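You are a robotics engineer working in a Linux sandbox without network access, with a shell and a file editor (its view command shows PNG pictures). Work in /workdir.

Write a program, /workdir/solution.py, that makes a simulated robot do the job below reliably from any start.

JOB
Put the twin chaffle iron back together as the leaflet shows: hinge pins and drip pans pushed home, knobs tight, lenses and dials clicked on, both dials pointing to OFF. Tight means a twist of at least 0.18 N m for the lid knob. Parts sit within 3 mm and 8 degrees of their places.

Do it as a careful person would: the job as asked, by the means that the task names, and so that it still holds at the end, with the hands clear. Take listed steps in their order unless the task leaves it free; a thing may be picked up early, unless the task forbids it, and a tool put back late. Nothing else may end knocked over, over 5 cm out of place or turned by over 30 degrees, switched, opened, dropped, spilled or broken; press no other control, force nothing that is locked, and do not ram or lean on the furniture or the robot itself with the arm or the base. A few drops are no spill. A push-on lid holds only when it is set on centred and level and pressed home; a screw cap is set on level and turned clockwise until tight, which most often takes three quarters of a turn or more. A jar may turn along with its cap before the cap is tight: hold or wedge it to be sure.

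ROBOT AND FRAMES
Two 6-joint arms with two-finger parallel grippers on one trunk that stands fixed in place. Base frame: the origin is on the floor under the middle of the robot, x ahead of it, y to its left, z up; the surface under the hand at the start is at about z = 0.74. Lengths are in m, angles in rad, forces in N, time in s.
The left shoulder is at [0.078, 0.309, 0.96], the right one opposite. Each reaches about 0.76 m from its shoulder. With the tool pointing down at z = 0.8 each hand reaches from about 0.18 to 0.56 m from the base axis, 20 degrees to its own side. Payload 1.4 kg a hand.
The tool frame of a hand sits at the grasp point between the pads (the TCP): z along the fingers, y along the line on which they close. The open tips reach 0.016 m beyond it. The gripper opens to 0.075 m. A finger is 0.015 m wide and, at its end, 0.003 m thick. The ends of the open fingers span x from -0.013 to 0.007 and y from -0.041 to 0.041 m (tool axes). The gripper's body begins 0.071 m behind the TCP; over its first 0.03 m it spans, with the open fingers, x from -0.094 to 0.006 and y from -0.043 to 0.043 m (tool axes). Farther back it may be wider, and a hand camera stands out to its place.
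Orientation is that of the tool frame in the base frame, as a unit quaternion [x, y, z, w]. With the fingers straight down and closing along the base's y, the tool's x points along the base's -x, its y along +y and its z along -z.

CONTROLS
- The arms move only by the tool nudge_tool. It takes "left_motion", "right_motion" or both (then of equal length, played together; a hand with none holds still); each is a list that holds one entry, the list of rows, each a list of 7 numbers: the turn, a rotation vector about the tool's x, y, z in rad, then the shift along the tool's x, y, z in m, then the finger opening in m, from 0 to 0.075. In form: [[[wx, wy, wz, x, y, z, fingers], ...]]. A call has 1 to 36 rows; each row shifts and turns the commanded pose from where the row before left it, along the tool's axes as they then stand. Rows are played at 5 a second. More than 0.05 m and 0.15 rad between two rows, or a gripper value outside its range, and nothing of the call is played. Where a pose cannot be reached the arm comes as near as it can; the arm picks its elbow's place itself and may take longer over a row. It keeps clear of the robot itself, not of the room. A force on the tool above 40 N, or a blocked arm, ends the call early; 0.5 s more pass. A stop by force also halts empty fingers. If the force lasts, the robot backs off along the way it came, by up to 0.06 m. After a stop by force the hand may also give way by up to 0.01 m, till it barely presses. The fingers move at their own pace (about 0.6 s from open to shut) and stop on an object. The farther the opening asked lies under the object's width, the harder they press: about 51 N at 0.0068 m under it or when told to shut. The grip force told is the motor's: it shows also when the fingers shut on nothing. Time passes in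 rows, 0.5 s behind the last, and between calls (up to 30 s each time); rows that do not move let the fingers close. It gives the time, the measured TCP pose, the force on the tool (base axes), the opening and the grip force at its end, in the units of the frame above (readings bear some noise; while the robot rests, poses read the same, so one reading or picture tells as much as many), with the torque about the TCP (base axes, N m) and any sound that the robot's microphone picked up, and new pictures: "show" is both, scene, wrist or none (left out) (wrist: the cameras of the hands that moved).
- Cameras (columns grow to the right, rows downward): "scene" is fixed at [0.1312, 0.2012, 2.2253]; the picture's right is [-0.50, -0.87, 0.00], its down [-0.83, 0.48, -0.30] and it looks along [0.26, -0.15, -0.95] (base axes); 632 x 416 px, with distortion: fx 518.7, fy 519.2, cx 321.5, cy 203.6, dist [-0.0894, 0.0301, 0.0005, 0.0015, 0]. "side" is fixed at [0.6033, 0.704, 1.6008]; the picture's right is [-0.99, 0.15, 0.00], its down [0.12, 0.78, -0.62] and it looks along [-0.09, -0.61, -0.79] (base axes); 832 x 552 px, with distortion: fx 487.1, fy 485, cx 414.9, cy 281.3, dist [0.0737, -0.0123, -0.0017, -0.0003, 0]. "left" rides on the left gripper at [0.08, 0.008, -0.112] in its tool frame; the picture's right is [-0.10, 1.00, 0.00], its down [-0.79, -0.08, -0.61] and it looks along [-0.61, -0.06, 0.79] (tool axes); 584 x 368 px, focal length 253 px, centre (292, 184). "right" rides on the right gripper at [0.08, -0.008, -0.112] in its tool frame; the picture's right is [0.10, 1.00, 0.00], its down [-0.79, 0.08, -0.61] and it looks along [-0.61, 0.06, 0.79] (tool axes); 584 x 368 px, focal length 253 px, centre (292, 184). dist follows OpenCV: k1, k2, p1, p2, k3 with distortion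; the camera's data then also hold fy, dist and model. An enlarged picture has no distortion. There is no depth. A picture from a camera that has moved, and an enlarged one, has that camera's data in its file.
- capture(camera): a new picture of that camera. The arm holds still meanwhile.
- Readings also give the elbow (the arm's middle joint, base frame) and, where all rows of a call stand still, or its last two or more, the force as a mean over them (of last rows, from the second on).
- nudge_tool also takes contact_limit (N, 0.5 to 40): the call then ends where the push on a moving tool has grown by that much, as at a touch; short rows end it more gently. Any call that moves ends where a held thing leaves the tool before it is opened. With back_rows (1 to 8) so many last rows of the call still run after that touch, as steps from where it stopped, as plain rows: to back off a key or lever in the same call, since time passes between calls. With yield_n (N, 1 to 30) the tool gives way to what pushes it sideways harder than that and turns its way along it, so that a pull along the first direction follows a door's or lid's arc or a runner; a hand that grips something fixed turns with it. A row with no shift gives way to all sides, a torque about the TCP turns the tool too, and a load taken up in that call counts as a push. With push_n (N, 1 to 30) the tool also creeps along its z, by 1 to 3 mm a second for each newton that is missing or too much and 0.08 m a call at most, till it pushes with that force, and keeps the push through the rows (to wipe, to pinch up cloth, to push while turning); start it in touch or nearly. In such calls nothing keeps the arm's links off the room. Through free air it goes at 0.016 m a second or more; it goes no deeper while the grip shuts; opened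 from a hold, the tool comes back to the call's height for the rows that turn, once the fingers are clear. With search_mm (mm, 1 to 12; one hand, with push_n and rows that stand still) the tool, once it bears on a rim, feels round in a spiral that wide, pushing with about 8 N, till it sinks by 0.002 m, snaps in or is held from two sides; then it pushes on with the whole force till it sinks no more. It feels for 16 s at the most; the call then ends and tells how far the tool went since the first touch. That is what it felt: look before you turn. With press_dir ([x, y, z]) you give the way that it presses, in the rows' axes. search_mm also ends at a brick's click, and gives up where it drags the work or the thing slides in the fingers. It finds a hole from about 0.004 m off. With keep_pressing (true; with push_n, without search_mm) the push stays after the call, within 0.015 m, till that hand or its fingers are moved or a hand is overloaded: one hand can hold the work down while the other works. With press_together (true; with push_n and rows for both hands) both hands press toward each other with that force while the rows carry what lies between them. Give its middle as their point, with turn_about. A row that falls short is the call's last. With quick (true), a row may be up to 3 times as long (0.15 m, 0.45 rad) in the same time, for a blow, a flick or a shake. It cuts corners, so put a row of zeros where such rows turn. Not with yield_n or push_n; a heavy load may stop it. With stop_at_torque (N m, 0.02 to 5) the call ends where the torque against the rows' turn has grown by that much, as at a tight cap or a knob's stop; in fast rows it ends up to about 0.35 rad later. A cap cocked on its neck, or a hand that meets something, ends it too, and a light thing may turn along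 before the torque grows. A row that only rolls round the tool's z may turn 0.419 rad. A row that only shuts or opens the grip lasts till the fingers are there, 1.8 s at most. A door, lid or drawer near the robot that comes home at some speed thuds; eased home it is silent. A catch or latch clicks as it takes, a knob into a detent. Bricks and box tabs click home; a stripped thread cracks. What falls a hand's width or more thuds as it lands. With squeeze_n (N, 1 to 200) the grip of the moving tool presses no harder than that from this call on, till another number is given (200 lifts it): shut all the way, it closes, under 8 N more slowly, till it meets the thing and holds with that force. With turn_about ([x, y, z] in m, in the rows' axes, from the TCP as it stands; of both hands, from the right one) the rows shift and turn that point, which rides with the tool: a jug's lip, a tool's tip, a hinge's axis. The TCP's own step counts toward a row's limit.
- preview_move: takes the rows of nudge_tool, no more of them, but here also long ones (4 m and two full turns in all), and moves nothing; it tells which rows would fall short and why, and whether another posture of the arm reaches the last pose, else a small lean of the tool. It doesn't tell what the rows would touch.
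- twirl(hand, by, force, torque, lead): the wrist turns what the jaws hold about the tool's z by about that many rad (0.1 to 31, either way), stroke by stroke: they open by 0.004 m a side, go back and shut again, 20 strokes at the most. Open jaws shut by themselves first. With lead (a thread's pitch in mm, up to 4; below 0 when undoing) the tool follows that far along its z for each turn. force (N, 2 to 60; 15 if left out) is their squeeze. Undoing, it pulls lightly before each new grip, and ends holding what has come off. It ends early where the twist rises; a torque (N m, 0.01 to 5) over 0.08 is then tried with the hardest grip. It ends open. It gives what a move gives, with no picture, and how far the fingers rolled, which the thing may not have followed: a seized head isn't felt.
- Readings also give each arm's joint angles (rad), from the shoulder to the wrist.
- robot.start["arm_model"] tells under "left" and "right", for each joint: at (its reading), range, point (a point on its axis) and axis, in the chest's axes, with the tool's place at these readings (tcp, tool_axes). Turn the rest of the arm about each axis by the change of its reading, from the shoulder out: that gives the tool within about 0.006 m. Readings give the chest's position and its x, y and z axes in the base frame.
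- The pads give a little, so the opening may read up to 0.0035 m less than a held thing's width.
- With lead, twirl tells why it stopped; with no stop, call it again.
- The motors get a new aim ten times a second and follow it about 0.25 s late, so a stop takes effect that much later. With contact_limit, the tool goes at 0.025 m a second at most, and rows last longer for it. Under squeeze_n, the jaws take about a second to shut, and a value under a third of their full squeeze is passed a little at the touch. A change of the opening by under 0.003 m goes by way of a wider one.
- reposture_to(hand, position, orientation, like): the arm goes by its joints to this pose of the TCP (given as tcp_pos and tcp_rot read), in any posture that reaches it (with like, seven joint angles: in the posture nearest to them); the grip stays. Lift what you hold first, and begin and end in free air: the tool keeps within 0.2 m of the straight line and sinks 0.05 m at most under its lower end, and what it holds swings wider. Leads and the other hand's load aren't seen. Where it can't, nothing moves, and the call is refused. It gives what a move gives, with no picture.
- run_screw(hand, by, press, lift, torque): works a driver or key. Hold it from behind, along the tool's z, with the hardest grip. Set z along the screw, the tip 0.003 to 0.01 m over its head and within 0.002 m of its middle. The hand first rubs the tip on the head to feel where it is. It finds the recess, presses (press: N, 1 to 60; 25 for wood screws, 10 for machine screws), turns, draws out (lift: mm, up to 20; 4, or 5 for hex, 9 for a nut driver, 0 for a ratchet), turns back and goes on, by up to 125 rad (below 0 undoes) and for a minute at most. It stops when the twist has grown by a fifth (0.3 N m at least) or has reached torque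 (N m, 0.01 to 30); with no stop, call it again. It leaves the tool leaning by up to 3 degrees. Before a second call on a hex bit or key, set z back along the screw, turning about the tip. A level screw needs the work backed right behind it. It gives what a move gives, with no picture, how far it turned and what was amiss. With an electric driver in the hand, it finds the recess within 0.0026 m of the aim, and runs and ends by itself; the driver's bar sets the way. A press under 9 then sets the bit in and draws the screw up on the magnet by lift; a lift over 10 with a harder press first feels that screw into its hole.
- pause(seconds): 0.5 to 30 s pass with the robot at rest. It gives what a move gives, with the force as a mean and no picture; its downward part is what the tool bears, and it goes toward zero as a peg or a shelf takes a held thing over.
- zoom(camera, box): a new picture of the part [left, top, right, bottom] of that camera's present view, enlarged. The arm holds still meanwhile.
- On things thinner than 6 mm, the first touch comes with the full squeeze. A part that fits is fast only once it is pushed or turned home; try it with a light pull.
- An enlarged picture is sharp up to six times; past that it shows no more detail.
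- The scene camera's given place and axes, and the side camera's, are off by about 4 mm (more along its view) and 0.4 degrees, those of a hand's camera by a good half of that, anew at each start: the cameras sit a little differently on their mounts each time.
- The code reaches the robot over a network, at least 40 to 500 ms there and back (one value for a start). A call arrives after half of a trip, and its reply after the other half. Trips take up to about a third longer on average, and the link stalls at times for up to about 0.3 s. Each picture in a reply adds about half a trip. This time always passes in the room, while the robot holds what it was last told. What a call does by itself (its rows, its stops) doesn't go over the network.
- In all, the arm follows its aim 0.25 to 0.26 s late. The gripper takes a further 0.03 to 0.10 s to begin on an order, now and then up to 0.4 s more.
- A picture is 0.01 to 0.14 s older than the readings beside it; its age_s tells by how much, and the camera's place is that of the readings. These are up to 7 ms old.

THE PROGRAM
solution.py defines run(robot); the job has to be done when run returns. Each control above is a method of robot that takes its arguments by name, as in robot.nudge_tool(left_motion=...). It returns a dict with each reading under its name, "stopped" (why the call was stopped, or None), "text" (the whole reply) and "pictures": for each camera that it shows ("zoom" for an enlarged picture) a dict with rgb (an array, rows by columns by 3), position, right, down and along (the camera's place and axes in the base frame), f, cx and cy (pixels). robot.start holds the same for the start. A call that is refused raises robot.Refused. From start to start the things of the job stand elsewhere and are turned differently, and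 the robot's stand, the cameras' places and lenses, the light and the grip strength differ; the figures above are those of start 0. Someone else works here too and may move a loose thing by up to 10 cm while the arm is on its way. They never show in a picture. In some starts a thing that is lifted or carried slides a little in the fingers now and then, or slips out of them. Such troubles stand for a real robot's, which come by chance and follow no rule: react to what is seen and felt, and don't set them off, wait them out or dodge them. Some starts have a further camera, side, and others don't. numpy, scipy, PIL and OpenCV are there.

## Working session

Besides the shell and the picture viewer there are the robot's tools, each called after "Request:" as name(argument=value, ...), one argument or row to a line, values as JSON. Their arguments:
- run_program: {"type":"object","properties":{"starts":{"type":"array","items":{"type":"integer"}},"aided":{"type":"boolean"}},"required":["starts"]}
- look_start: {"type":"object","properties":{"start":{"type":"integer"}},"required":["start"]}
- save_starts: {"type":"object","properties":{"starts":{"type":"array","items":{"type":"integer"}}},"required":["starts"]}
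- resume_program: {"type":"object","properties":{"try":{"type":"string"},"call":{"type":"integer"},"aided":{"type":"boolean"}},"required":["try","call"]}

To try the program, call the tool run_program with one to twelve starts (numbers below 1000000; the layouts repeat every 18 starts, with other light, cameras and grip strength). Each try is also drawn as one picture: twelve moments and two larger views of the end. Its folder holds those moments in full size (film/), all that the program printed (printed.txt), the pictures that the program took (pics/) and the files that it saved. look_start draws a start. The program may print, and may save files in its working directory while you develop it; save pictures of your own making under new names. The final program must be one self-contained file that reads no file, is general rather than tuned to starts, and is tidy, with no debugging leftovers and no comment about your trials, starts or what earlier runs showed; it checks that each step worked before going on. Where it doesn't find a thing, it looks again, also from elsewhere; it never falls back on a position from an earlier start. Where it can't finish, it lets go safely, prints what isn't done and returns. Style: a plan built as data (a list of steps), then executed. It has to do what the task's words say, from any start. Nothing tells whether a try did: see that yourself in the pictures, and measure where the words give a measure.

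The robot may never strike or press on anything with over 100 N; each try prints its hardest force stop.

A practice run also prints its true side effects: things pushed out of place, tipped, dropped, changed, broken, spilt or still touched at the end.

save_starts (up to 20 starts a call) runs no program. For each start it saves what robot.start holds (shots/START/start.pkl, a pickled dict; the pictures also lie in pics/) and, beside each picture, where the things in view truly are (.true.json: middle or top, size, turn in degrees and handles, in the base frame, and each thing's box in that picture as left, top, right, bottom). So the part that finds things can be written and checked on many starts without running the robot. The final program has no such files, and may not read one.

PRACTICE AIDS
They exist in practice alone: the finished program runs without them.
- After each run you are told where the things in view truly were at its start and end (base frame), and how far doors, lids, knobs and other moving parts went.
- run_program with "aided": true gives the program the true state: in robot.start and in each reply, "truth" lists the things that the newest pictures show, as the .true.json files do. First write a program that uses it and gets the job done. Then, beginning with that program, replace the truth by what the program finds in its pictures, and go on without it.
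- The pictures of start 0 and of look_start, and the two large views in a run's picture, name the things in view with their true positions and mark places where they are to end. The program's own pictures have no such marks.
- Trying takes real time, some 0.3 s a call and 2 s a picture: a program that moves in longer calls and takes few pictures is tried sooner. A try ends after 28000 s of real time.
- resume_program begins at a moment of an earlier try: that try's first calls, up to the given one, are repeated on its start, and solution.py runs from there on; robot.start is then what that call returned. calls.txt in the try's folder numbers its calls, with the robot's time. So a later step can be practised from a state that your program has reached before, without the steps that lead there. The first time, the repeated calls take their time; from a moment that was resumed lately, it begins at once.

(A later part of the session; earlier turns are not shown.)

Request:
run_program(
  starts=[45,46,47,48,49,50,51,52,53,58,59,61],
  aided=true,
)

```text
start 45: the program ran to its end; ended at 2380 s after 1066 calls; force stops 0; side effects: none; picture: runs/041_start45/film.png
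truly, at the start (base frame, m): twin chaffle iron base middle [0.526, -0.011, 0.781], turned -91.0 degrees; heating ring middle [0.334, 0.239, 0.744], turned -164.0 degrees; lower waffle plate middle [0.482, 0.237, 0.748], turned -78.0 degrees; upper waffle plate middle [0.384, 0.446, 0.764], turned 0.0 degrees; teal iron lid middle [0.527, 0.423, 0.755], turned -9.0 degrees; hinge pin middle [0.737, 0.243, 0.748], turned 48.0 degrees; drip pan middle [0.726, 0.352, 0.75], turned -163.0 degrees; heating ring middle [0.37, -0.267, 0.744], turned -73.0 degrees; lower waffle plate middle [0.504, -0.263, 0.748], turned -93.0 degrees; upper waffle plate middle [0.357, -0.481, 0.764], turned -12.0 degrees; yellow iron lid middle [0.581, -0.417, 0.755], turned -98.0 degrees; hinge pin middle [0.671, -0.104, 0.748], turned -89.0 degrees; drip pan middle [0.745, -0.324, 0.75], turned 155.0 degrees; lid knob middle [0.312, 0.333, 0.75], turned 144.0 degrees; heat dial middle [0.374, -0.025, 0.749], turned 173.0 degrees; lamp lens middle [0.297, -0.124, 0.747], turned -83.0 degrees
truly, at the end (base frame, m): twin chaffle iron base middle [0.495, 0.065, 0.781], turned -93.0 degrees; heating ring middle [0.514, 0.138, 0.778], turned -117.0 degrees; lower waffle plate middle [0.495, 0.139, 0.792], turned -93.0 degrees; upper waffle plate middle [0.525, 0.137, 0.82], turned -92.0 degrees; teal iron lid middle [0.527, 0.137, 0.817], turned -92.0 degrees; hinge pin middle [0.581, -0.023, 0.811], turned 87.0 degrees; drip pan middle [0.412, 0.145, 0.76], turned -93.0 degrees; heating ring middle [0.506, -0.01, 0.778], turned 9.0 degrees; lower waffle plate middle [0.488, -0.009, 0.792], turned -93.0 degrees; upper waffle plate middle [0.516, -0.009, 0.82], turned -94.0 degrees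; yellow iron lid middle [0.519, -0.01, 0.817], turned -93.0 degrees; hinge pin middle [0.591, 0.143, 0.811], turned -93.0 degrees; drip pan middle [0.403, -0.002, 0.76], turned -93.0 degrees; lid knob middle [0.515, 0.137, 0.843], turned -154.0 degrees; heat dial middle [0.42, 0.19, 0.783], turned -96.0 degrees; lamp lens middle [0.415, 0.098, 0.781], turned 134.0 degrees
Setback while trying to bring the base within reach: the left arm was stopped: stopped in row 7 (left hand): the arm was blocked; the commanded pose is now the measured one

start 46: the program ran to its end; ended at 2915 s after 1251 calls; force stops 0; side effects: none; picture: runs/041_start46/film.png
truly, at the start (base frame, m): twin chaffle iron base middle [0.534, -0.12, 0.781], turned -90.0 degrees; heating ring middle [0.31, 0.195, 0.744], turned 54.0 degrees; lower waffle plate middle [0.462, 0.156, 0.748], turned -83.0 degrees; upper waffle plate middle [0.353, 0.324, 0.764], turned -169.0 degrees; teal iron lid middle [0.577, 0.351, 0.755], turned -105.0 degrees; hinge pin middle [0.386, 0.033, 0.748], turned -56.0 degrees; drip pan middle [0.674, 0.152, 0.75], turned 120.0 degrees; heating ring middle [0.291, -0.363, 0.744], turned 82.0 degrees; lower waffle plate middle [0.531, -0.378, 0.748], turned -89.0 degrees; upper waffle plate middle [0.391, -0.521, 0.764], turned 16.0 degrees; yellow iron lid middle [0.64, -0.568, 0.755], turned -5.0 degrees; hinge pin middle [0.692, -0.134, 0.748], turned 46.0 degrees; drip pan middle [0.678, -0.355, 0.75], turned -102.0 degrees; lid knob middle [0.362, -0.052, 0.75], turned -129.0 degrees; heat dial middle [0.315, 0.006, 0.749], turned 56.0 degrees; lamp lens middle [0.432, -0.362, 0.747], turned -83.0 degrees
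truly, at the end (base frame, m): twin chaffle iron base middle [0.584, 0.041, 0.781], turned -97.0 degrees; heating ring middle [0.606, 0.112, 0.778], turned -13.0 degrees; lower waffle plate middle [0.589, 0.114, 0.792], turned -97.0 degrees; upper waffle plate middle [0.617, 0.112, 0.82], turned -97.0 degrees; teal iron lid middle [0.62, 0.111, 0.817], turned -97.0 degrees; hinge pin middle [0.683, 0.112, 0.811], turned -97.0 degrees; drip pan middle [0.487, -0.023, 0.76], turned -97.0 degrees; heating ring middle [0.588, -0.035, 0.778], turned -110.0 degrees; lower waffle plate middle [0.57, -0.032, 0.792], turned -97.0 degrees; upper waffle plate middle [0.599, -0.035, 0.82], turned -97.0 degrees; yellow iron lid middle [0.602, -0.035, 0.817], turned -97.0 degrees; hinge pin middle [0.662, -0.053, 0.811], turned 82.0 degrees; drip pan middle [0.506, 0.126, 0.76], turned -97.0 degrees; lid knob middle [0.607, 0.113, 0.843], turned -102.0 degrees; heat dial middle [0.517, 0.17, 0.783], turned -100.0 degrees; lamp lens middle [0.499, 0.023, 0.781], turned -96.0 degrees
Setback while trying to bring the base within reach: the right arm was stopped: stopped in row 23 (right hand): the held thing left the tool; the commanded pose is now the measured one
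Setback while trying to bring the base within reach: the right arm was stopped: stopped in row 18 (right hand): the arm was blocked; the commanded pose is now the measured one
Setback while trying to bring the base within reach: the left arm was stopped: stopped in row 6 (left hand): the arm was blocked; the commanded pose is now the measured one
Setback while trying to fit the drip pan (left): the drip pan (left) does not go in

start 47: the program ran to its end; ended at 2348 s after 1173 calls; force stops 0; side effects: none; picture: runs/041_start47/film.png
truly, at the start (base frame, m): twin chaffle iron base middle [0.534, -0.02, 0.781], turned -90.0 degrees; heating ring middle [0.542, 0.37, 0.744], turned 119.0 degrees; lower waffle plate middle [0.544, 0.201, 0.748], turned -93.0 degrees; upper waffle plate middle [0.389, 0.471, 0.764], turned -84.0 degrees; teal iron lid middle [0.694, 0.374, 0.755], turned -87.0 degrees; hinge pin middle [0.695, -0.095, 0.748], turned 131.0 degrees; drip pan middle [0.685, 0.227, 0.75], turned 9.0 degrees; heating ring middle [0.425, -0.372, 0.744], turned 163.0 degrees; lower waffle plate middle [0.472, -0.266, 0.748], turned -89.0 degrees; upper waffle plate middle [0.372, -0.477, 0.764], turned 89.0 degrees; yellow iron lid middle [0.647, -0.503, 0.755], turned -70.0 degrees; hinge pin middle [0.383, -0.138, 0.748], turned -65.0 degrees; drip pan middle [0.664, -0.249, 0.75], turned -178.0 degrees; lid knob middle [0.383, -0.006, 0.75], turned 18.0 degrees; heat dial middle [0.356, 0.333, 0.749], turned -177.0 degrees; lamp lens middle [0.317, -0.061, 0.747], turned -23.0 degrees
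truly, at the end (base frame, m): twin chaffle iron base middle [0.533, 0.047, 0.781], turned -93.0 degrees; heating ring middle [0.55, 0.12, 0.778], turned 114.0 degrees; lower waffle plate middle [0.531, 0.122, 0.792], turned -93.0 degrees; upper waffle plate middle [0.563, 0.119, 0.82], turned -92.0 degrees; teal iron lid middle [0.565, 0.119, 0.817], turned -92.0 degrees; hinge pin middle [0.619, -0.04, 0.811], turned 87.0 degrees; drip pan middle [0.442, -0.021, 0.76], turned -93.0 degrees; heating ring middle [0.544, -0.027, 0.778], turned -114.0 degrees; lower waffle plate middle [0.526, -0.027, 0.792], turned -93.0 degrees; upper waffle plate middle [0.553, -0.028, 0.82], turned -93.0 degrees; yellow iron lid middle [0.557, -0.028, 0.817], turned -93.0 degrees; hinge pin middle [0.627, 0.126, 0.811], turned -92.0 degrees; drip pan middle [0.448, 0.127, 0.76], turned -93.0 degrees; lid knob middle [0.553, 0.119, 0.843], turned 50.0 degrees; heat dial middle [0.456, 0.171, 0.783], turned -95.0 degrees; lamp lens middle [0.45, 0.023, 0.781], turned 176.0 degrees
Setback while trying to bring the base within reach: the left arm was stopped: stopped in row 8 (left hand): the held thing left the tool; the commanded pose is now the measured one
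Setback while trying to fit the hinge pin (right): the hinge pin (right) does not go in

start 48: the program ran to its end; ended at 2268 s after 1144 calls; force stops 0; side effects: none; picture: runs/041_start48/film.png
truly, at the start (base frame, m): twin chaffle iron base middle [0.534, -0.02, 0.781], turned -90.0 degrees; heating ring middle [0.375, 0.119, 0.744], turned 171.0 degrees; lower waffle plate middle [0.526, 0.216, 0.748], turned 93.0 degrees; upper waffle plate middle [0.408, 0.416, 0.764], turned 29.0 degrees; teal iron lid middle [0.638, 0.396, 0.755], turned 151.0 degrees; hinge pin middle [0.342, 0.209, 0.748], turned 158.0 degrees; drip pan middle [0.79, 0.266, 0.75], turned 76.0 degrees; heating ring middle [0.318, -0.282, 0.744], turned 73.0 degrees; lower waffle plate middle [0.471, -0.274, 0.748], turned -3.0 degrees; upper waffle plate middle [0.382, -0.441, 0.764], turned -119.0 degrees; yellow iron lid middle [0.705, -0.462, 0.755], turned 16.0 degrees; hinge pin middle [0.69, -0.208, 0.748], turned -129.0 degrees; drip pan middle [0.657, -0.316, 0.75], turned -87.0 degrees; lid knob middle [0.302, -0.135, 0.75], turned -135.0 degrees; heat dial middle [0.372, 0.025, 0.749], turned -104.0 degrees; lamp lens middle [0.343, -0.06, 0.747], turned 80.0 degrees
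truly, at the end (base frame, m): twin chaffle iron base middle [0.534, -0.02, 0.781], turned -90.0 degrees; heating ring middle [0.547, 0.054, 0.778], turned -129.0 degrees; lower waffle plate middle [0.53, -0.094, 0.792], turned -90.0 degrees; upper waffle plate middle [0.56, 0.053, 0.82], turned -89.0 degrees; teal iron lid middle [0.562, 0.054, 0.817], turned -89.0 degrees; hinge pin middle [0.623, 0.063, 0.811], turned -90.0 degrees; drip pan middle [0.446, -0.093, 0.76], turned -90.0 degrees; heating ring middle [0.549, -0.094, 0.778], turned 26.0 degrees; lower waffle plate middle [0.532, 0.054, 0.792], turned -90.0 degrees; upper waffle plate middle [0.558, -0.093, 0.82], turned -90.0 degrees; yellow iron lid middle [0.562, -0.094, 0.817], turned -89.0 degrees; hinge pin middle [0.624, -0.103, 0.811], turned 89.0 degrees; drip pan middle [0.446, 0.055, 0.76], turned -90.0 degrees; lid knob middle [0.548, -0.093, 0.843], turned 129.0 degrees; heat dial middle [0.452, 0.1, 0.783], turned -92.0 degrees; lamp lens middle [0.452, 0.008, 0.781], turned -83.0 degrees
Setback while trying to fit the heating ring (right): the right arm was stopped: stopped in row 17 (right hand): the held thing left the tool; the commanded pose is now the measured one

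start 49: the program ran to its end; ended at 2446 s after 1179 calls; force stops 0; side effects: none; picture: runs/041_start49/film.png
truly, at the start (base frame, m): twin chaffle iron base middle [0.527, 0.068, 0.781], turned -89.0 degrees; heating ring middle [0.361, 0.255, 0.744], turned 178.0 degrees; lower waffle plate middle [0.544, 0.337, 0.748], turned -5.0 degrees; upper waffle plate middle [0.312, 0.531, 0.764], turned 2.0 degrees; teal iron lid middle [0.518, 0.522, 0.755], turned -153.0 degrees; hinge pin middle [0.767, 0.393, 0.748], turned -89.0 degrees; drip pan middle [0.693, 0.268, 0.75], turned -177.0 degrees; heating ring middle [0.366, -0.124, 0.744], turned 177.0 degrees; lower waffle plate middle [0.571, -0.162, 0.748], turned -84.0 degrees; upper waffle plate middle [0.417, -0.397, 0.764], turned -11.0 degrees; yellow iron lid middle [0.561, -0.399, 0.755], turned -2.0 degrees; hinge pin middle [0.688, -0.001, 0.748], turned 140.0 degrees; drip pan middle [0.724, -0.256, 0.75], turned 136.0 degrees; lid knob middle [0.369, -0.041, 0.75], turned 69.0 degrees; heat dial middle [0.328, 0.174, 0.749], turned -158.0 degrees; lamp lens middle [0.386, 0.423, 0.747], turned -170.0 degrees
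truly, at the end (base frame, m): twin chaffle iron base middle [0.434, -0.079, 0.781], turned -83.0 degrees; heating ring middle [0.44, -0.003, 0.778], turned -87.0 degrees; lower waffle plate middle [0.439, -0.154, 0.792], turned -83.0 degrees; upper waffle plate middle [0.467, -0.149, 0.82], turned -83.0 degrees; teal iron lid middle [0.454, -0.002, 0.817], turned -83.0 degrees; hinge pin middle [0.513, 0.015, 0.811], turned -82.0 degrees; drip pan middle [0.337, -0.014, 0.76], turned -83.0 degrees; heating ring middle [0.457, -0.15, 0.778], turned -127.0 degrees; lower waffle plate middle [0.422, -0.005, 0.792], turned -83.0 degrees; upper waffle plate middle [0.45, -0.002, 0.82], turned -84.0 degrees; yellow iron lid middle [0.471, -0.148, 0.817], turned -82.0 degrees; hinge pin middle [0.533, -0.15, 0.811], turned 97.0 degrees; drip pan middle [0.355, -0.162, 0.76], turned -83.0 degrees; lid knob middle [0.457, -0.151, 0.843], turned 4.0 degrees; heat dial middle [0.338, 0.031, 0.783], turned -84.0 degrees; lamp lens middle [0.356, -0.116, 0.781], turned 161.0 degrees
Setback while trying to bring the base within reach: the left arm was stopped: stopped in row 28 (left hand): the held thing left the tool; the commanded pose is now the measured one
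Setback while trying to bring the base within reach: the right arm was stopped: stopped in row 7 (right hand): the arm was blocked; the commanded pose is now the measured one

start 50: the program ran to its end; ended at 2343 s after 1098 calls; force stops 0; side effects: none; picture: runs/041_start50/film.png
truly, at the start (base frame, m): twin chaffle iron base middle [0.577, -0.172, 0.781], turned 4.0 degrees; heating ring middle [0.363, 0.102, 0.744], turned -120.0 degrees; lower waffle plate middle [0.498, 0.176, 0.748], turned -79.0 degrees; upper waffle plate middle [0.384, 0.345, 0.764], turned 66.0 degrees; teal iron lid middle [0.706, 0.241, 0.755], turned -26.0 degrees; hinge pin middle [0.499, 0.053, 0.748], turned -41.0 degrees; drip pan middle [0.644, 0.007, 0.75], turned 115.0 degrees; heating ring middle [0.352, -0.328, 0.744], turned 127.0 degrees; lower waffle plate middle [0.492, -0.41, 0.748], turned -92.0 degrees; upper waffle plate middle [0.343, -0.541, 0.764], turned -91.0 degrees; yellow iron lid middle [0.569, -0.598, 0.755], turned 138.0 degrees; hinge pin middle [0.659, -0.36, 0.748], turned 119.0 degrees; drip pan middle [0.761, -0.432, 0.75], turned -161.0 degrees; lid knob middle [0.304, -0.111, 0.75], turned -135.0 degrees; heat dial middle [0.429, 0.016, 0.749], turned 12.0 degrees; lamp lens middle [0.476, -0.002, 0.747], turned 17.0 degrees
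truly, at the end (base frame, m): twin chaffle iron base middle [0.522, -0.192, 0.781], turned 4.0 degrees; heating ring middle [0.596, -0.173, 0.778], turned -177.0 degrees; lower waffle plate middle [0.596, -0.191, 0.792], turned 4.0 degrees; upper waffle plate middle [0.595, -0.162, 0.82], turned 4.0 degrees; teal iron lid middle [0.447, -0.169, 0.817], turned 5.0 degrees; hinge pin middle [0.434, -0.108, 0.811], turned 4.0 degrees; drip pan middle [0.455, -0.284, 0.76], turned 4.0 degrees; heating ring middle [0.448, -0.182, 0.778], turned 88.0 degrees; lower waffle plate middle [0.449, -0.202, 0.792], turned 4.0 degrees; upper waffle plate middle [0.448, -0.173, 0.82], turned 4.0 degrees; yellow iron lid middle [0.595, -0.159, 0.817], turned 4.0 degrees; hinge pin middle [0.6, -0.097, 0.811], turned -178.0 degrees; drip pan middle [0.601, -0.275, 0.76], turned 4.0 degrees; lid knob middle [0.596, -0.172, 0.843], turned 115.0 degrees; heat dial middle [0.408, -0.281, 0.783], turned 5.0 degrees; lamp lens middle [0.499, -0.276, 0.781], turned 43.0 degrees
Setback while trying to bring the base within reach: the right arm was stopped: stopped in row 7 (right hand): the arm was blocked; the commanded pose is now the measured one
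Setback while trying to bring the base within reach: the right arm was stopped: stopped in row 7 (right hand): the arm was blocked; the commanded pose is now the measured one

start 51: the program ran to its end; ended at 2288 s after 1131 calls; force stops 1, the hardest at 40 N; side effects: none; picture: runs/041_start51/film.png
truly, at the start (base frame, m): twin chaffle iron base middle [0.533, 0.016, 0.781], turned -92.0 degrees; heating ring middle [0.324, 0.288, 0.744], turned -162.0 degrees; lower waffle plate middle [0.479, 0.268, 0.748], turned -93.0 degrees; upper waffle plate middle [0.423, 0.431, 0.764], turned 139.0 degrees; teal iron lid middle [0.722, 0.438, 0.755], turned 123.0 degrees; hinge pin middle [0.688, -0.011, 0.748], turned 57.0 degrees; drip pan middle [0.658, 0.289, 0.75], turned -102.0 degrees; heating ring middle [0.325, -0.216, 0.744], turned 23.0 degrees; lower waffle plate middle [0.451, -0.226, 0.748], turned -89.0 degrees; upper waffle plate middle [0.379, -0.374, 0.764], turned 23.0 degrees; yellow iron lid middle [0.573, -0.383, 0.755], turned 80.0 degrees; hinge pin middle [0.701, -0.347, 0.748], turned -47.0 degrees; drip pan middle [0.709, -0.237, 0.75], turned -95.0 degrees; lid knob middle [0.3, 0.171, 0.75], turned 32.0 degrees; heat dial middle [0.392, 0.038, 0.749], turned 178.0 degrees; lamp lens middle [0.291, 0.113, 0.747], turned 62.0 degrees
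truly, at the end (base frame, m): twin chaffle iron base middle [0.415, -0.151, 0.781], turned -92.0 degrees; heating ring middle [0.433, -0.077, 0.778], turned -117.0 degrees; lower waffle plate middle [0.414, -0.077, 0.792], turned -93.0 degrees; upper waffle plate middle [0.437, -0.225, 0.82], turned -94.0 degrees; teal iron lid middle [0.447, -0.078, 0.817], turned -93.0 degrees; hinge pin middle [0.501, -0.237, 0.811], turned 88.0 degrees; drip pan middle [0.33, -0.075, 0.76], turned -92.0 degrees; heating ring middle [0.427, -0.225, 0.778], turned -31.0 degrees; lower waffle plate middle [0.41, -0.225, 0.792], turned -92.0 degrees; upper waffle plate middle [0.444, -0.078, 0.82], turned -94.0 degrees; yellow iron lid middle [0.44, -0.226, 0.817], turned -92.0 degrees; hinge pin middle [0.509, -0.072, 0.811], turned -93.0 degrees; drip pan middle [0.324, -0.223, 0.76], turned -92.0 degrees; lid knob middle [0.427, -0.225, 0.843], turned -63.0 degrees; heat dial middle [0.329, -0.267, 0.783], turned -90.0 degrees; lamp lens middle [0.335, -0.12, 0.781], turned -168.0 degrees
Setback while trying to bring the base within reach: the right arm was stopped: stopped in row 1 (right hand): the force on the tool passed its limit at 40 N (the readings are from after the stop); the commanded pose is now the measured one

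start 52: the program ran to its end; ended at 2228 s after 1009 calls; force stops 0; side effects: none; picture: runs/041_start52/film.png
truly, at the start (base frame, m): twin chaffle iron base middle [0.55, -0.011, 0.781], turned -90.0 degrees; heating ring middle [0.339, 0.255, 0.744], turned 77.0 degrees; lower waffle plate middle [0.481, 0.214, 0.748], turned -83.0 degrees; upper waffle plate middle [0.42, 0.44, 0.764], turned 178.0 degrees; teal iron lid middle [0.695, 0.411, 0.755], turned -98.0 degrees; hinge pin middle [0.619, 0.221, 0.748], turned -113.0 degrees; drip pan middle [0.71, 0.261, 0.75], turned -6.0 degrees; heating ring middle [0.299, -0.096, 0.744], turned -95.0 degrees; lower waffle plate middle [0.479, -0.276, 0.748], turned -96.0 degrees; upper waffle plate middle [0.377, -0.469, 0.764], turned -97.0 degrees; yellow iron lid middle [0.567, -0.445, 0.755], turned -107.0 degrees; hinge pin middle [0.368, -0.108, 0.748], turned 101.0 degrees; drip pan middle [0.625, -0.27, 0.75], turned -78.0 degrees; lid knob middle [0.386, 0.084, 0.75], turned 159.0 degrees; heat dial middle [0.438, 0.338, 0.749], turned 108.0 degrees; lamp lens middle [0.336, 0.18, 0.747], turned 168.0 degrees
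truly, at the end (base frame, m): twin chaffle iron base middle [0.492, -0.013, 0.781], turned -92.0 degrees; heating ring middle [0.51, 0.06, 0.778], turned -12.0 degrees; lower waffle plate middle [0.491, 0.06, 0.792], turned -93.0 degrees; upper waffle plate middle [0.519, 0.059, 0.82], turned -91.0 degrees; teal iron lid middle [0.522, 0.059, 0.817], turned -91.0 degrees; hinge pin middle [0.584, 0.067, 0.811], turned -92.0 degrees; drip pan middle [0.401, -0.083, 0.76], turned -92.0 degrees; heating ring middle [0.504, -0.088, 0.778], turned -178.0 degrees; lower waffle plate middle [0.485, -0.087, 0.792], turned -91.0 degrees; upper waffle plate middle [0.513, -0.088, 0.82], turned -92.0 degrees; yellow iron lid middle [0.517, -0.088, 0.817], turned -91.0 degrees; hinge pin middle [0.578, -0.099, 0.811], turned 87.0 degrees; drip pan middle [0.407, 0.066, 0.76], turned -92.0 degrees; lid knob middle [0.509, 0.059, 0.843], turned -91.0 degrees; heat dial middle [0.414, 0.11, 0.783], turned -90.0 degrees; lamp lens middle [0.411, 0.018, 0.781], turned 119.0 degrees

start 53: the program ran to its end; ended at 2556 s after 1075 calls; force stops 0; side effects: none; picture: runs/041_start53/film.png
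truly, at the start (base frame, m): twin chaffle iron base middle [0.534, -0.07, 0.781], turned -90.0 degrees; heating ring middle [0.314, 0.091, 0.744], turned -97.0 degrees; lower waffle plate middle [0.557, 0.178, 0.748], turned 78.0 degrees; upper waffle plate middle [0.327, 0.386, 0.764], turned -103.0 degrees; teal iron lid middle [0.554, 0.392, 0.755], turned 13.0 degrees; hinge pin middle [0.69, -0.02, 0.748], turned 3.0 degrees; drip pan middle [0.753, 0.251, 0.75], turned 72.0 degrees; heating ring middle [0.303, -0.304, 0.744], turned 167.0 degrees; lower waffle plate middle [0.479, -0.308, 0.748], turned -84.0 degrees; upper waffle plate middle [0.424, -0.469, 0.764], turned 5.0 degrees; yellow iron lid middle [0.639, -0.44, 0.755], turned 178.0 degrees; hinge pin middle [0.358, -0.145, 0.748], turned -156.0 degrees; drip pan middle [0.679, -0.281, 0.75], turned 7.0 degrees; lid knob middle [0.418, 0.16, 0.75], turned -13.0 degrees; heat dial middle [0.685, 0.057, 0.749], turned 153.0 degrees; lamp lens middle [0.339, -0.367, 0.747], turned -165.0 degrees
truly, at the end (base frame, m): twin chaffle iron base middle [0.536, -0.226, 0.781], turned -90.0 degrees; heating ring middle [0.551, -0.151, 0.778], turned -29.0 degrees; lower waffle plate middle [0.533, -0.3, 0.792], turned -89.0 degrees; upper waffle plate middle [0.561, -0.3, 0.82], turned -91.0 degrees; teal iron lid middle [0.564, -0.152, 0.817], turned -89.0 degrees; hinge pin middle [0.626, -0.308, 0.811], turned 90.0 degrees; drip pan middle [0.449, -0.3, 0.76], turned -90.0 degrees; heating ring middle [0.551, -0.299, 0.778], turned -96.0 degrees; lower waffle plate middle [0.531, -0.152, 0.792], turned -89.0 degrees; upper waffle plate middle [0.56, -0.152, 0.82], turned -89.0 degrees; yellow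 iron lid middle [0.564, -0.299, 0.817], turned -90.0 degrees; hinge pin middle [0.626, -0.143, 0.811], turned -91.0 degrees; drip pan middle [0.448, -0.151, 0.76], turned -90.0 degrees; lid knob middle [0.55, -0.152, 0.843], turned -71.0 degrees; heat dial middle [0.455, -0.346, 0.783], turned -91.0 degrees; lamp lens middle [0.454, -0.198, 0.781], turned -23.0 degrees
Setback while trying to fit the heat dial (left): the heat dial is not where it was

start 58: the program ran to its end; ended at 2314 s after 1199 calls; force stops 0; side effects: none; picture: runs/041_start58/film.png
truly, at the start (base frame, m): twin chaffle iron base middle [0.579, -0.065, 0.781], turned 177.0 degrees; heating ring middle [0.488, 0.098, 0.744], turned -174.0 degrees; lower waffle plate middle [0.488, 0.21, 0.748], turned -91.0 degrees; upper waffle plate middle [0.396, 0.437, 0.764], turned 91.0 degrees; teal iron lid middle [0.566, 0.389, 0.755], turned 109.0 degrees; hinge pin middle [0.694, 0.333, 0.748], turned 126.0 degrees; drip pan middle [0.657, 0.171, 0.75], turned -174.0 degrees; heating ring middle [0.371, -0.093, 0.744], turned 94.0 degrees; lower waffle plate middle [0.487, -0.272, 0.748], turned -82.0 degrees; upper waffle plate middle [0.383, -0.437, 0.764], turned -6.0 degrees; yellow iron lid middle [0.598, -0.476, 0.755], turned 175.0 degrees; hinge pin middle [0.524, -0.366, 0.748], turned 7.0 degrees; drip pan middle [0.651, -0.277, 0.75], turned -154.0 degrees; lid knob middle [0.364, -0.161, 0.75], turned 119.0 degrees; heat dial middle [0.325, 0.168, 0.749], turned -5.0 degrees; lamp lens middle [0.293, -0.011, 0.747], turned -118.0 degrees
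truly, at the end (base frame, m): twin chaffle iron base middle [0.557, -0.035, 0.781], turned 173.0 degrees; heating ring middle [0.482, -0.039, 0.778], turned -158.0 degrees; lower waffle plate middle [0.485, -0.021, 0.792], turned 174.0 degrees; upper waffle plate middle [0.48, -0.05, 0.82], turned 173.0 degrees; teal iron lid middle [0.627, -0.072, 0.817], turned 174.0 degrees; hinge pin middle [0.464, -0.114, 0.811], turned -8.0 degrees; drip pan middle [0.641, 0.044, 0.76], turned 173.0 degrees; heating ring middle [0.629, -0.058, 0.778], turned 127.0 degrees; lower waffle plate middle [0.631, -0.038, 0.792], turned 173.0 degrees; upper waffle plate middle [0.628, -0.067, 0.82], turned 173.0 degrees; yellow iron lid middle [0.48, -0.052, 0.817], turned 174.0 degrees; hinge pin middle [0.629, -0.134, 0.811], turned 173.0 degrees; drip pan middle [0.496, 0.061, 0.76], turned 173.0 degrees; lid knob middle [0.481, -0.04, 0.843], turned 43.0 degrees; heat dial middle [0.448, 0.061, 0.783], turned 172.0 degrees; lamp lens middle [0.595, 0.044, 0.781], turned -51.0 degrees
Setback while trying to bring the base within reach: the right arm was stopped: stopped in row 1 (right hand): the held thing left the tool; the commanded pose is now the measured one
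Setback while trying to fit the hinge pin (right): the hinge pin (right) does not go in

start 59: the program ran to its end; ended at 2301 s after 1118 calls; force stops 0; side effects: none; picture: runs/041_start59/film.png
truly, at the start (base frame, m): twin chaffle iron base middle [0.56, -0.006, 0.781], turned -89.0 degrees; heating ring middle [0.315, 0.222, 0.744], turned -147.0 degrees; lower waffle plate middle [0.542, 0.324, 0.748], turned -84.0 degrees; upper waffle plate middle [0.378, 0.479, 0.764], turned 49.0 degrees; teal iron lid middle [0.602, 0.519, 0.755], turned -68.0 degrees; hinge pin middle [0.36, 0.343, 0.748], turned 137.0 degrees; drip pan middle [0.748, 0.341, 0.75], turned -19.0 degrees; heating ring middle [0.32, -0.2, 0.744], turned -37.0 degrees; lower waffle plate middle [0.456, -0.233, 0.748], turned 93.0 degrees; upper waffle plate middle [0.406, -0.433, 0.764], turned -113.0 degrees; yellow iron lid middle [0.711, -0.4, 0.755], turned -88.0 degrees; hinge pin middle [0.704, 0.043, 0.748], turned 98.0 degrees; drip pan middle [0.592, -0.271, 0.75], turned -76.0 degrees; lid knob middle [0.382, 0.009, 0.75], turned 171.0 degrees; heat dial middle [0.303, 0.075, 0.749], turned -171.0 degrees; lamp lens middle [0.381, 0.264, 0.747], turned 14.0 degrees
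truly, at the end (base frame, m): twin chaffle iron base middle [0.519, -0.115, 0.781], turned -87.0 degrees; heating ring middle [0.529, -0.04, 0.778], turned -89.0 degrees; lower waffle plate middle [0.519, -0.19, 0.792], turned -87.0 degrees; upper waffle plate middle [0.548, -0.188, 0.82], turned -86.0 degrees; teal iron lid middle [0.542, -0.039, 0.817], turned -86.0 degrees; hinge pin middle [0.604, -0.027, 0.811], turned -87.0 degrees; drip pan middle [0.435, -0.195, 0.76], turned -87.0 degrees; heating ring middle [0.538, -0.188, 0.778], turned -90.0 degrees; lower waffle plate middle [0.51, -0.042, 0.792], turned -87.0 degrees; upper waffle plate middle [0.54, -0.04, 0.82], turned -86.0 degrees; yellow iron lid middle [0.551, -0.188, 0.817], turned -86.0 degrees; hinge pin middle [0.613, -0.193, 0.811], turned 92.0 degrees; drip pan middle [0.427, -0.046, 0.76], turned -87.0 degrees; lid knob middle [0.53, -0.041, 0.843], turned 173.0 degrees; heat dial middle [0.443, -0.239, 0.783], turned -89.0 degrees; lamp lens middle [0.438, -0.147, 0.781], turned 34.0 degrees
Setback while trying to fit the heating ring (right): the heating ring is not where it was
Setback while trying to bring the base within reach: the right arm was stopped: stopped in row 6 (right hand): the arm was blocked; the commanded pose is now the measured one

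start 61: the program ran to its end; ended at 2212 s after 1088 calls; force stops 0; side effects: none; picture: runs/041_start61/film.png
truly, at the start (base frame, m): twin chaffle iron base middle [0.534, -0.122, 0.781], turned -90.0 degrees; heating ring middle [0.35, -0.087, 0.744], turned -9.0 degrees; lower waffle plate middle [0.377, 0.125, 0.748], turned -117.0 degrees; upper waffle plate middle [0.379, 0.31, 0.764], turned -119.0 degrees; teal iron lid middle [0.554, 0.239, 0.755], turned -92.0 degrees; hinge pin middle [0.687, 0.021, 0.748], turned 0.0 degrees; drip pan middle [0.797, 0.203, 0.75], turned 169.0 degrees; heating ring middle [0.348, -0.177, 0.744], turned -110.0 degrees; lower waffle plate middle [0.446, -0.356, 0.748], turned -77.0 degrees; upper waffle plate middle [0.369, -0.529, 0.764], turned 18.0 degrees; yellow iron lid middle [0.556, -0.525, 0.755], turned -82.0 degrees; hinge pin middle [0.618, -0.329, 0.748], turned -140.0 degrees; drip pan middle [0.706, -0.502, 0.75], turned -89.0 degrees; lid knob middle [0.274, -0.201, 0.75], turned -47.0 degrees; heat dial middle [0.624, 0.126, 0.749], turned -52.0 degrees; lamp lens middle [0.288, -0.039, 0.747], turned -43.0 degrees
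truly, at the end (base frame, m): twin chaffle iron base middle [0.478, -0.176, 0.781], turned -89.0 degrees; heating ring middle [0.492, -0.101, 0.778], turned -68.0 degrees; lower waffle plate middle [0.473, -0.102, 0.792], turned -90.0 degrees; upper waffle plate middle [0.501, -0.101, 0.82], turned -88.0 degrees; teal iron lid middle [0.505, -0.101, 0.817], turned -88.0 degrees; hinge pin middle [0.569, -0.257, 0.811], turned 91.0 degrees; drip pan middle [0.391, -0.251, 0.76], turned -89.0 degrees; heating ring middle [0.494, -0.249, 0.778], turned -160.0 degrees; lower waffle plate middle [0.476, -0.249, 0.792], turned -90.0 degrees; upper waffle plate middle [0.503, -0.249, 0.82], turned -90.0 degrees; yellow iron lid middle [0.507, -0.25, 0.817], turned -89.0 degrees; hinge pin middle [0.567, -0.091, 0.811], turned -89.0 degrees; drip pan middle [0.389, -0.103, 0.76], turned -89.0 degrees; lid knob middle [0.493, -0.249, 0.843], turned -164.0 degrees; heat dial middle [0.398, -0.297, 0.783], turned -89.0 degrees; lamp lens middle [0.395, -0.149, 0.781], turned -13.0 degrees
Setback while trying to bring the base within reach: the right arm was stopped: stopped in row 7 (right hand): the arm was blocked; the commanded pose is now the measured one
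```

```bash
cd /workdir; ls dev src runs | head -150; cat dev/sum.sh; dev/sum.sh 041
```

```text
dev:
b.sh
build.py
cfg.json
common.py
cp.py
cu.py
dims.pkl
dims1.py
dims2.py
e1.py
e10.py
e11.py
e12.py
e13.py
e14.py
e2.py
e3.py
e4.py
e40.py
e41.py
e42.py
e43.py
e44.py
e45.py
e46.py
e47.py
e48.py
e49.py
e5.py
e50.py
e51.py
e6.py
e7.py
e8.py
e9.py
ed.py
f1.py
f2.py
f3.py
fing.py
fing2.py
fit0.py
fl.py
fr.py
go.sh
hooks.py
k.py
k2.py
k3.py
k4.py
kin.py
l1.py
l2.py
lay.py
lay2.py
lib0.py
loc0.py
m.sh
meas.py
mon.sh
o.py
p1.py
p2.py
p3.py
p4.py
p5.py
pp.py
q1.py
q2.py
q3.py
q4.py
q5.py
q6.py
q7.py
q8.py
q9.py
r1.py
r7.py
rp.py
sh0.py
sum.sh
t.py
t1.py
t2.py
t3.py
tools.py
v.py
v2.py

runs:
002_start0
003_start0
004_start0
004_start4
005_start0
005_start1
005_start2
005_start3
006_start0
006_start1
006_start2
007_start18
007_start19
007_start20
007_start21
007_start22
007_start23
007_start24
007_start25
007_start26
008_start0
008_start11
008_start12
009_start0
009_start11
010_start2
011_start0
012_start2
013_start2
014_start2
015_start2
016_start2
017_start2
018_start2
019_start2
020_start2
021_start2
022_start2
023_start2
024_start2
025_start1
025_start2
025_start3
026_start2
027_start2
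028_start2
029_start26
030_start0
030_start2
030_start3
030_start5
031_start1
031_start10
031_start13
031_start4
031_start6
031_start7
031_start8
031_start9
#!/bin/bash
for d in /workdir/runs/$1_start*; do echo "== ${d##*/}"; grep -E "SETBACK|FAULT|LOST|DROPPED|GAVEUP|END|leant|TRUTH-ODD|rror" $d/log.txt | sed 's/; the commanded pose is now the measured one//; s/ was stopped: stopped in row [0-9]* (.* hand)//; s/SETBACK fit the/SB/; s/ call=[0-9]*//' | cut -c1-170; grep "TRUTH " $d/log.txt | tail -1 | python3 -c "
import sys,re,math
S={'ring':(74,14,38),'lower':(74,-4.2,52),'upper':(74,24,80),'lid':(74,27.5,77),'pin':(82.4,90,71),'pan':(74,-88,20),'knob':(74,14,103),'dial':(120,-82,43),'lens':(28,-82,41)}
o=[]
for n,x,y,z,a,t in re.findall(r'([a-z ]+)\((-?\d+),(-?\d+),(-?\d+)\|(-?\d+),(\d+)\)',sys.stdin.read()):
    k=[k for k in S if k in n][-1]; s=S[k]; d=math.dist((abs(int(x)),int(y),int(z)),s); o.append((round(d,1),k,int(a) if k in('dial','lid','upper','lower','pan') else 0))
print('  n',len(o),'worst',sorted(o)[-3:],'yaw',max([abs(a) for _,_,a in o] or [0]))"; done
== 041_start45
  SETBACK bring the base within reach the left arm: the arm was blocked t=375
  FAULT hinge pin (left) aside t=1012
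  FAULT teal lid (left) aside t=1396
  FAULT yellow lid (right) aside t=1684
END t=2380 cpu=272 mem=238
  n 15 worst [(2.2, 'pan', 0), (2.2, 'upper', 1), (3.2, 'pan', 0)] yaw 3
== 041_start46
  SETBACK bring the base within reach the right arm: the held thing left the tool t=371
  SETBACK bring the base within reach the right arm: the arm was blocked t=452
  SETBACK bring the base within reach the left arm: the arm was blocked t=538
  FAULT teal lid (left) aside t=1654
  FAULT yellow lid (right) aside t=1957
  SB drip pan (left) the drip pan (left) does not go in t=2416
END t=2914 cpu=375 mem=266
  n 15 worst [(1.4, 'pan', 0), (1.4, 'ring', 0), (2.6, 'pin', 0)] yaw 3
== 041_start47
  SETBACK bring the base within reach the left arm: the held thing left the tool t=283
  SB hinge pin (right) the hinge pin (right) does not go in t=893
  FAULT teal lid (left) aside t=1382
  FAULT yellow lid (right) aside t=1649
  FAULT heat dial (right) aside t=1911
END t=2348 cpu=342 mem=266
  n 15 worst [(2.2, 'pan', 0), (2.2, 'pan', 0), (2.2, 'upper', 1)] yaw 2
== 041_start48
  SB heating ring (right) the right arm: the held thing left the tool t=170
  LOST heating ring [ 404.  -270.6  772.2] t=171
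  FAULT yellow lid (right) aside t=999
  FAULT teal lid (left) aside t=1261
  FAULT yellow lid (right) aside t=1498
END t=2268 cpu=312 mem=264
  n 15 worst [(1.2, 'pin', 0), (2.2, 'lower', 0), (2.2, 'upper', 1)] yaw 2
== 041_start49
  SETBACK bring the base within reach the left arm: the held thing left the tool t=385
  SETBACK bring the base within reach the right arm: the arm was blocked t=518
  FAULT teal lid (left) aside t=901
  FAULT teal lid (left) aside t=1550
  FAULT yellow lid (right) aside t=1828
END t=2446 cpu=310 mem=225
  n 15 worst [(1.6, 'pin', 0), (1.8, 'lid', 1), (2.2, 'pan', 0)] yaw 1
== 041_start50
  SETBACK bring the base within reach the right arm: the arm was blocked t=257
  SETBACK bring the base within reach the right arm: the arm was blocked t=335
  FAULT teal lid (left) aside t=1367
  FAULT yellow lid (right) aside t=1635
END t=2342 cpu=263 mem=238
  n 15 worst [(1.4, 'ring', 0), (1.4, 'upper', 0), (1.6, 'pin', 0)] yaw 1
== 041_start51
  SETBACK bring the base within reach the right arm: the force on the tool passed its limit at 40 N (the readings are from after the stop) t=285
  LOST upper plate [ 359.1 -402.2  751.7] t=286
  FAULT teal lid (left) aside t=1476
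  FAULT yellow lid (right) aside t=1710
END t=2288 cpu=387 mem=264
  n 15 worst [(1.5, 'lid', -1), (2.0, 'upper', -2), (2.2, 'lower', 0)] yaw 2
== 041_start52
  FAULT teal lid (left) aside t=1365
  FAULT yellow lid (right) aside t=1627
END t=2217 cpu=230 mem=234
  n 15 worst [(2.0, 'ring', 0), (2.2, 'knob', 0), (2.2, 'pan', 0)] yaw 2
== 041_start53
  FAULT teal lid (left) aside t=1454
  FAULT yellow lid (right) aside t=1720
  SB heat dial (left) the heat dial is not where it was t=1881
END t=2555 cpu=291 mem=265
  n 15 worst [(1.5, 'lid', 1), (2.2, 'pan', 0), (2.2, 'ring', 0)] yaw 1
== 041_start58
  SETBACK bring the base within reach the right arm: the held thing left the tool t=286
  SB hinge pin (right) the hinge pin (right) does not go in t=1008
  FAULT teal lid (left) aside t=1516
  FAULT yellow lid (right) aside t=1737
END t=2314 cpu=305 mem=258
  n 15 worst [(2.0, 'ring', 0), (2.1, 'lower', 0), (3.2, 'pan', -1)] yaw 2
== 041_start59
  SB heating ring (right) the heating ring is not where it was t=167
  SETBACK bring the base within reach the right arm: the arm was blocked t=432
  FAULT teal lid (left) aside t=1003
  FAULT teal lid (left) aside t=1471
  FAULT yellow lid (right) aside t=1736
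END t=2301 cpu=339 mem=263
  n 15 worst [(2.0, 'ring', 0), (2.0, 'upper', 1), (2.1, 'lower', 0)] yaw 2
== 041_start61
  SETBACK bring the base within reach the right arm: the arm was blocked t=267
  FAULT teal lid (left) aside t=760
  FAULT yellow lid (right) aside t=959
  FAULT teal lid (left) aside t=1184
  FAULT yellow lid (right) aside t=1412
END t=2212 cpu=255 mem=228
  n 15 worst [(1.4, 'ring', 0), (1.6, 'lower', -1), (1.6, 'pin', 0)] yaw 1
```

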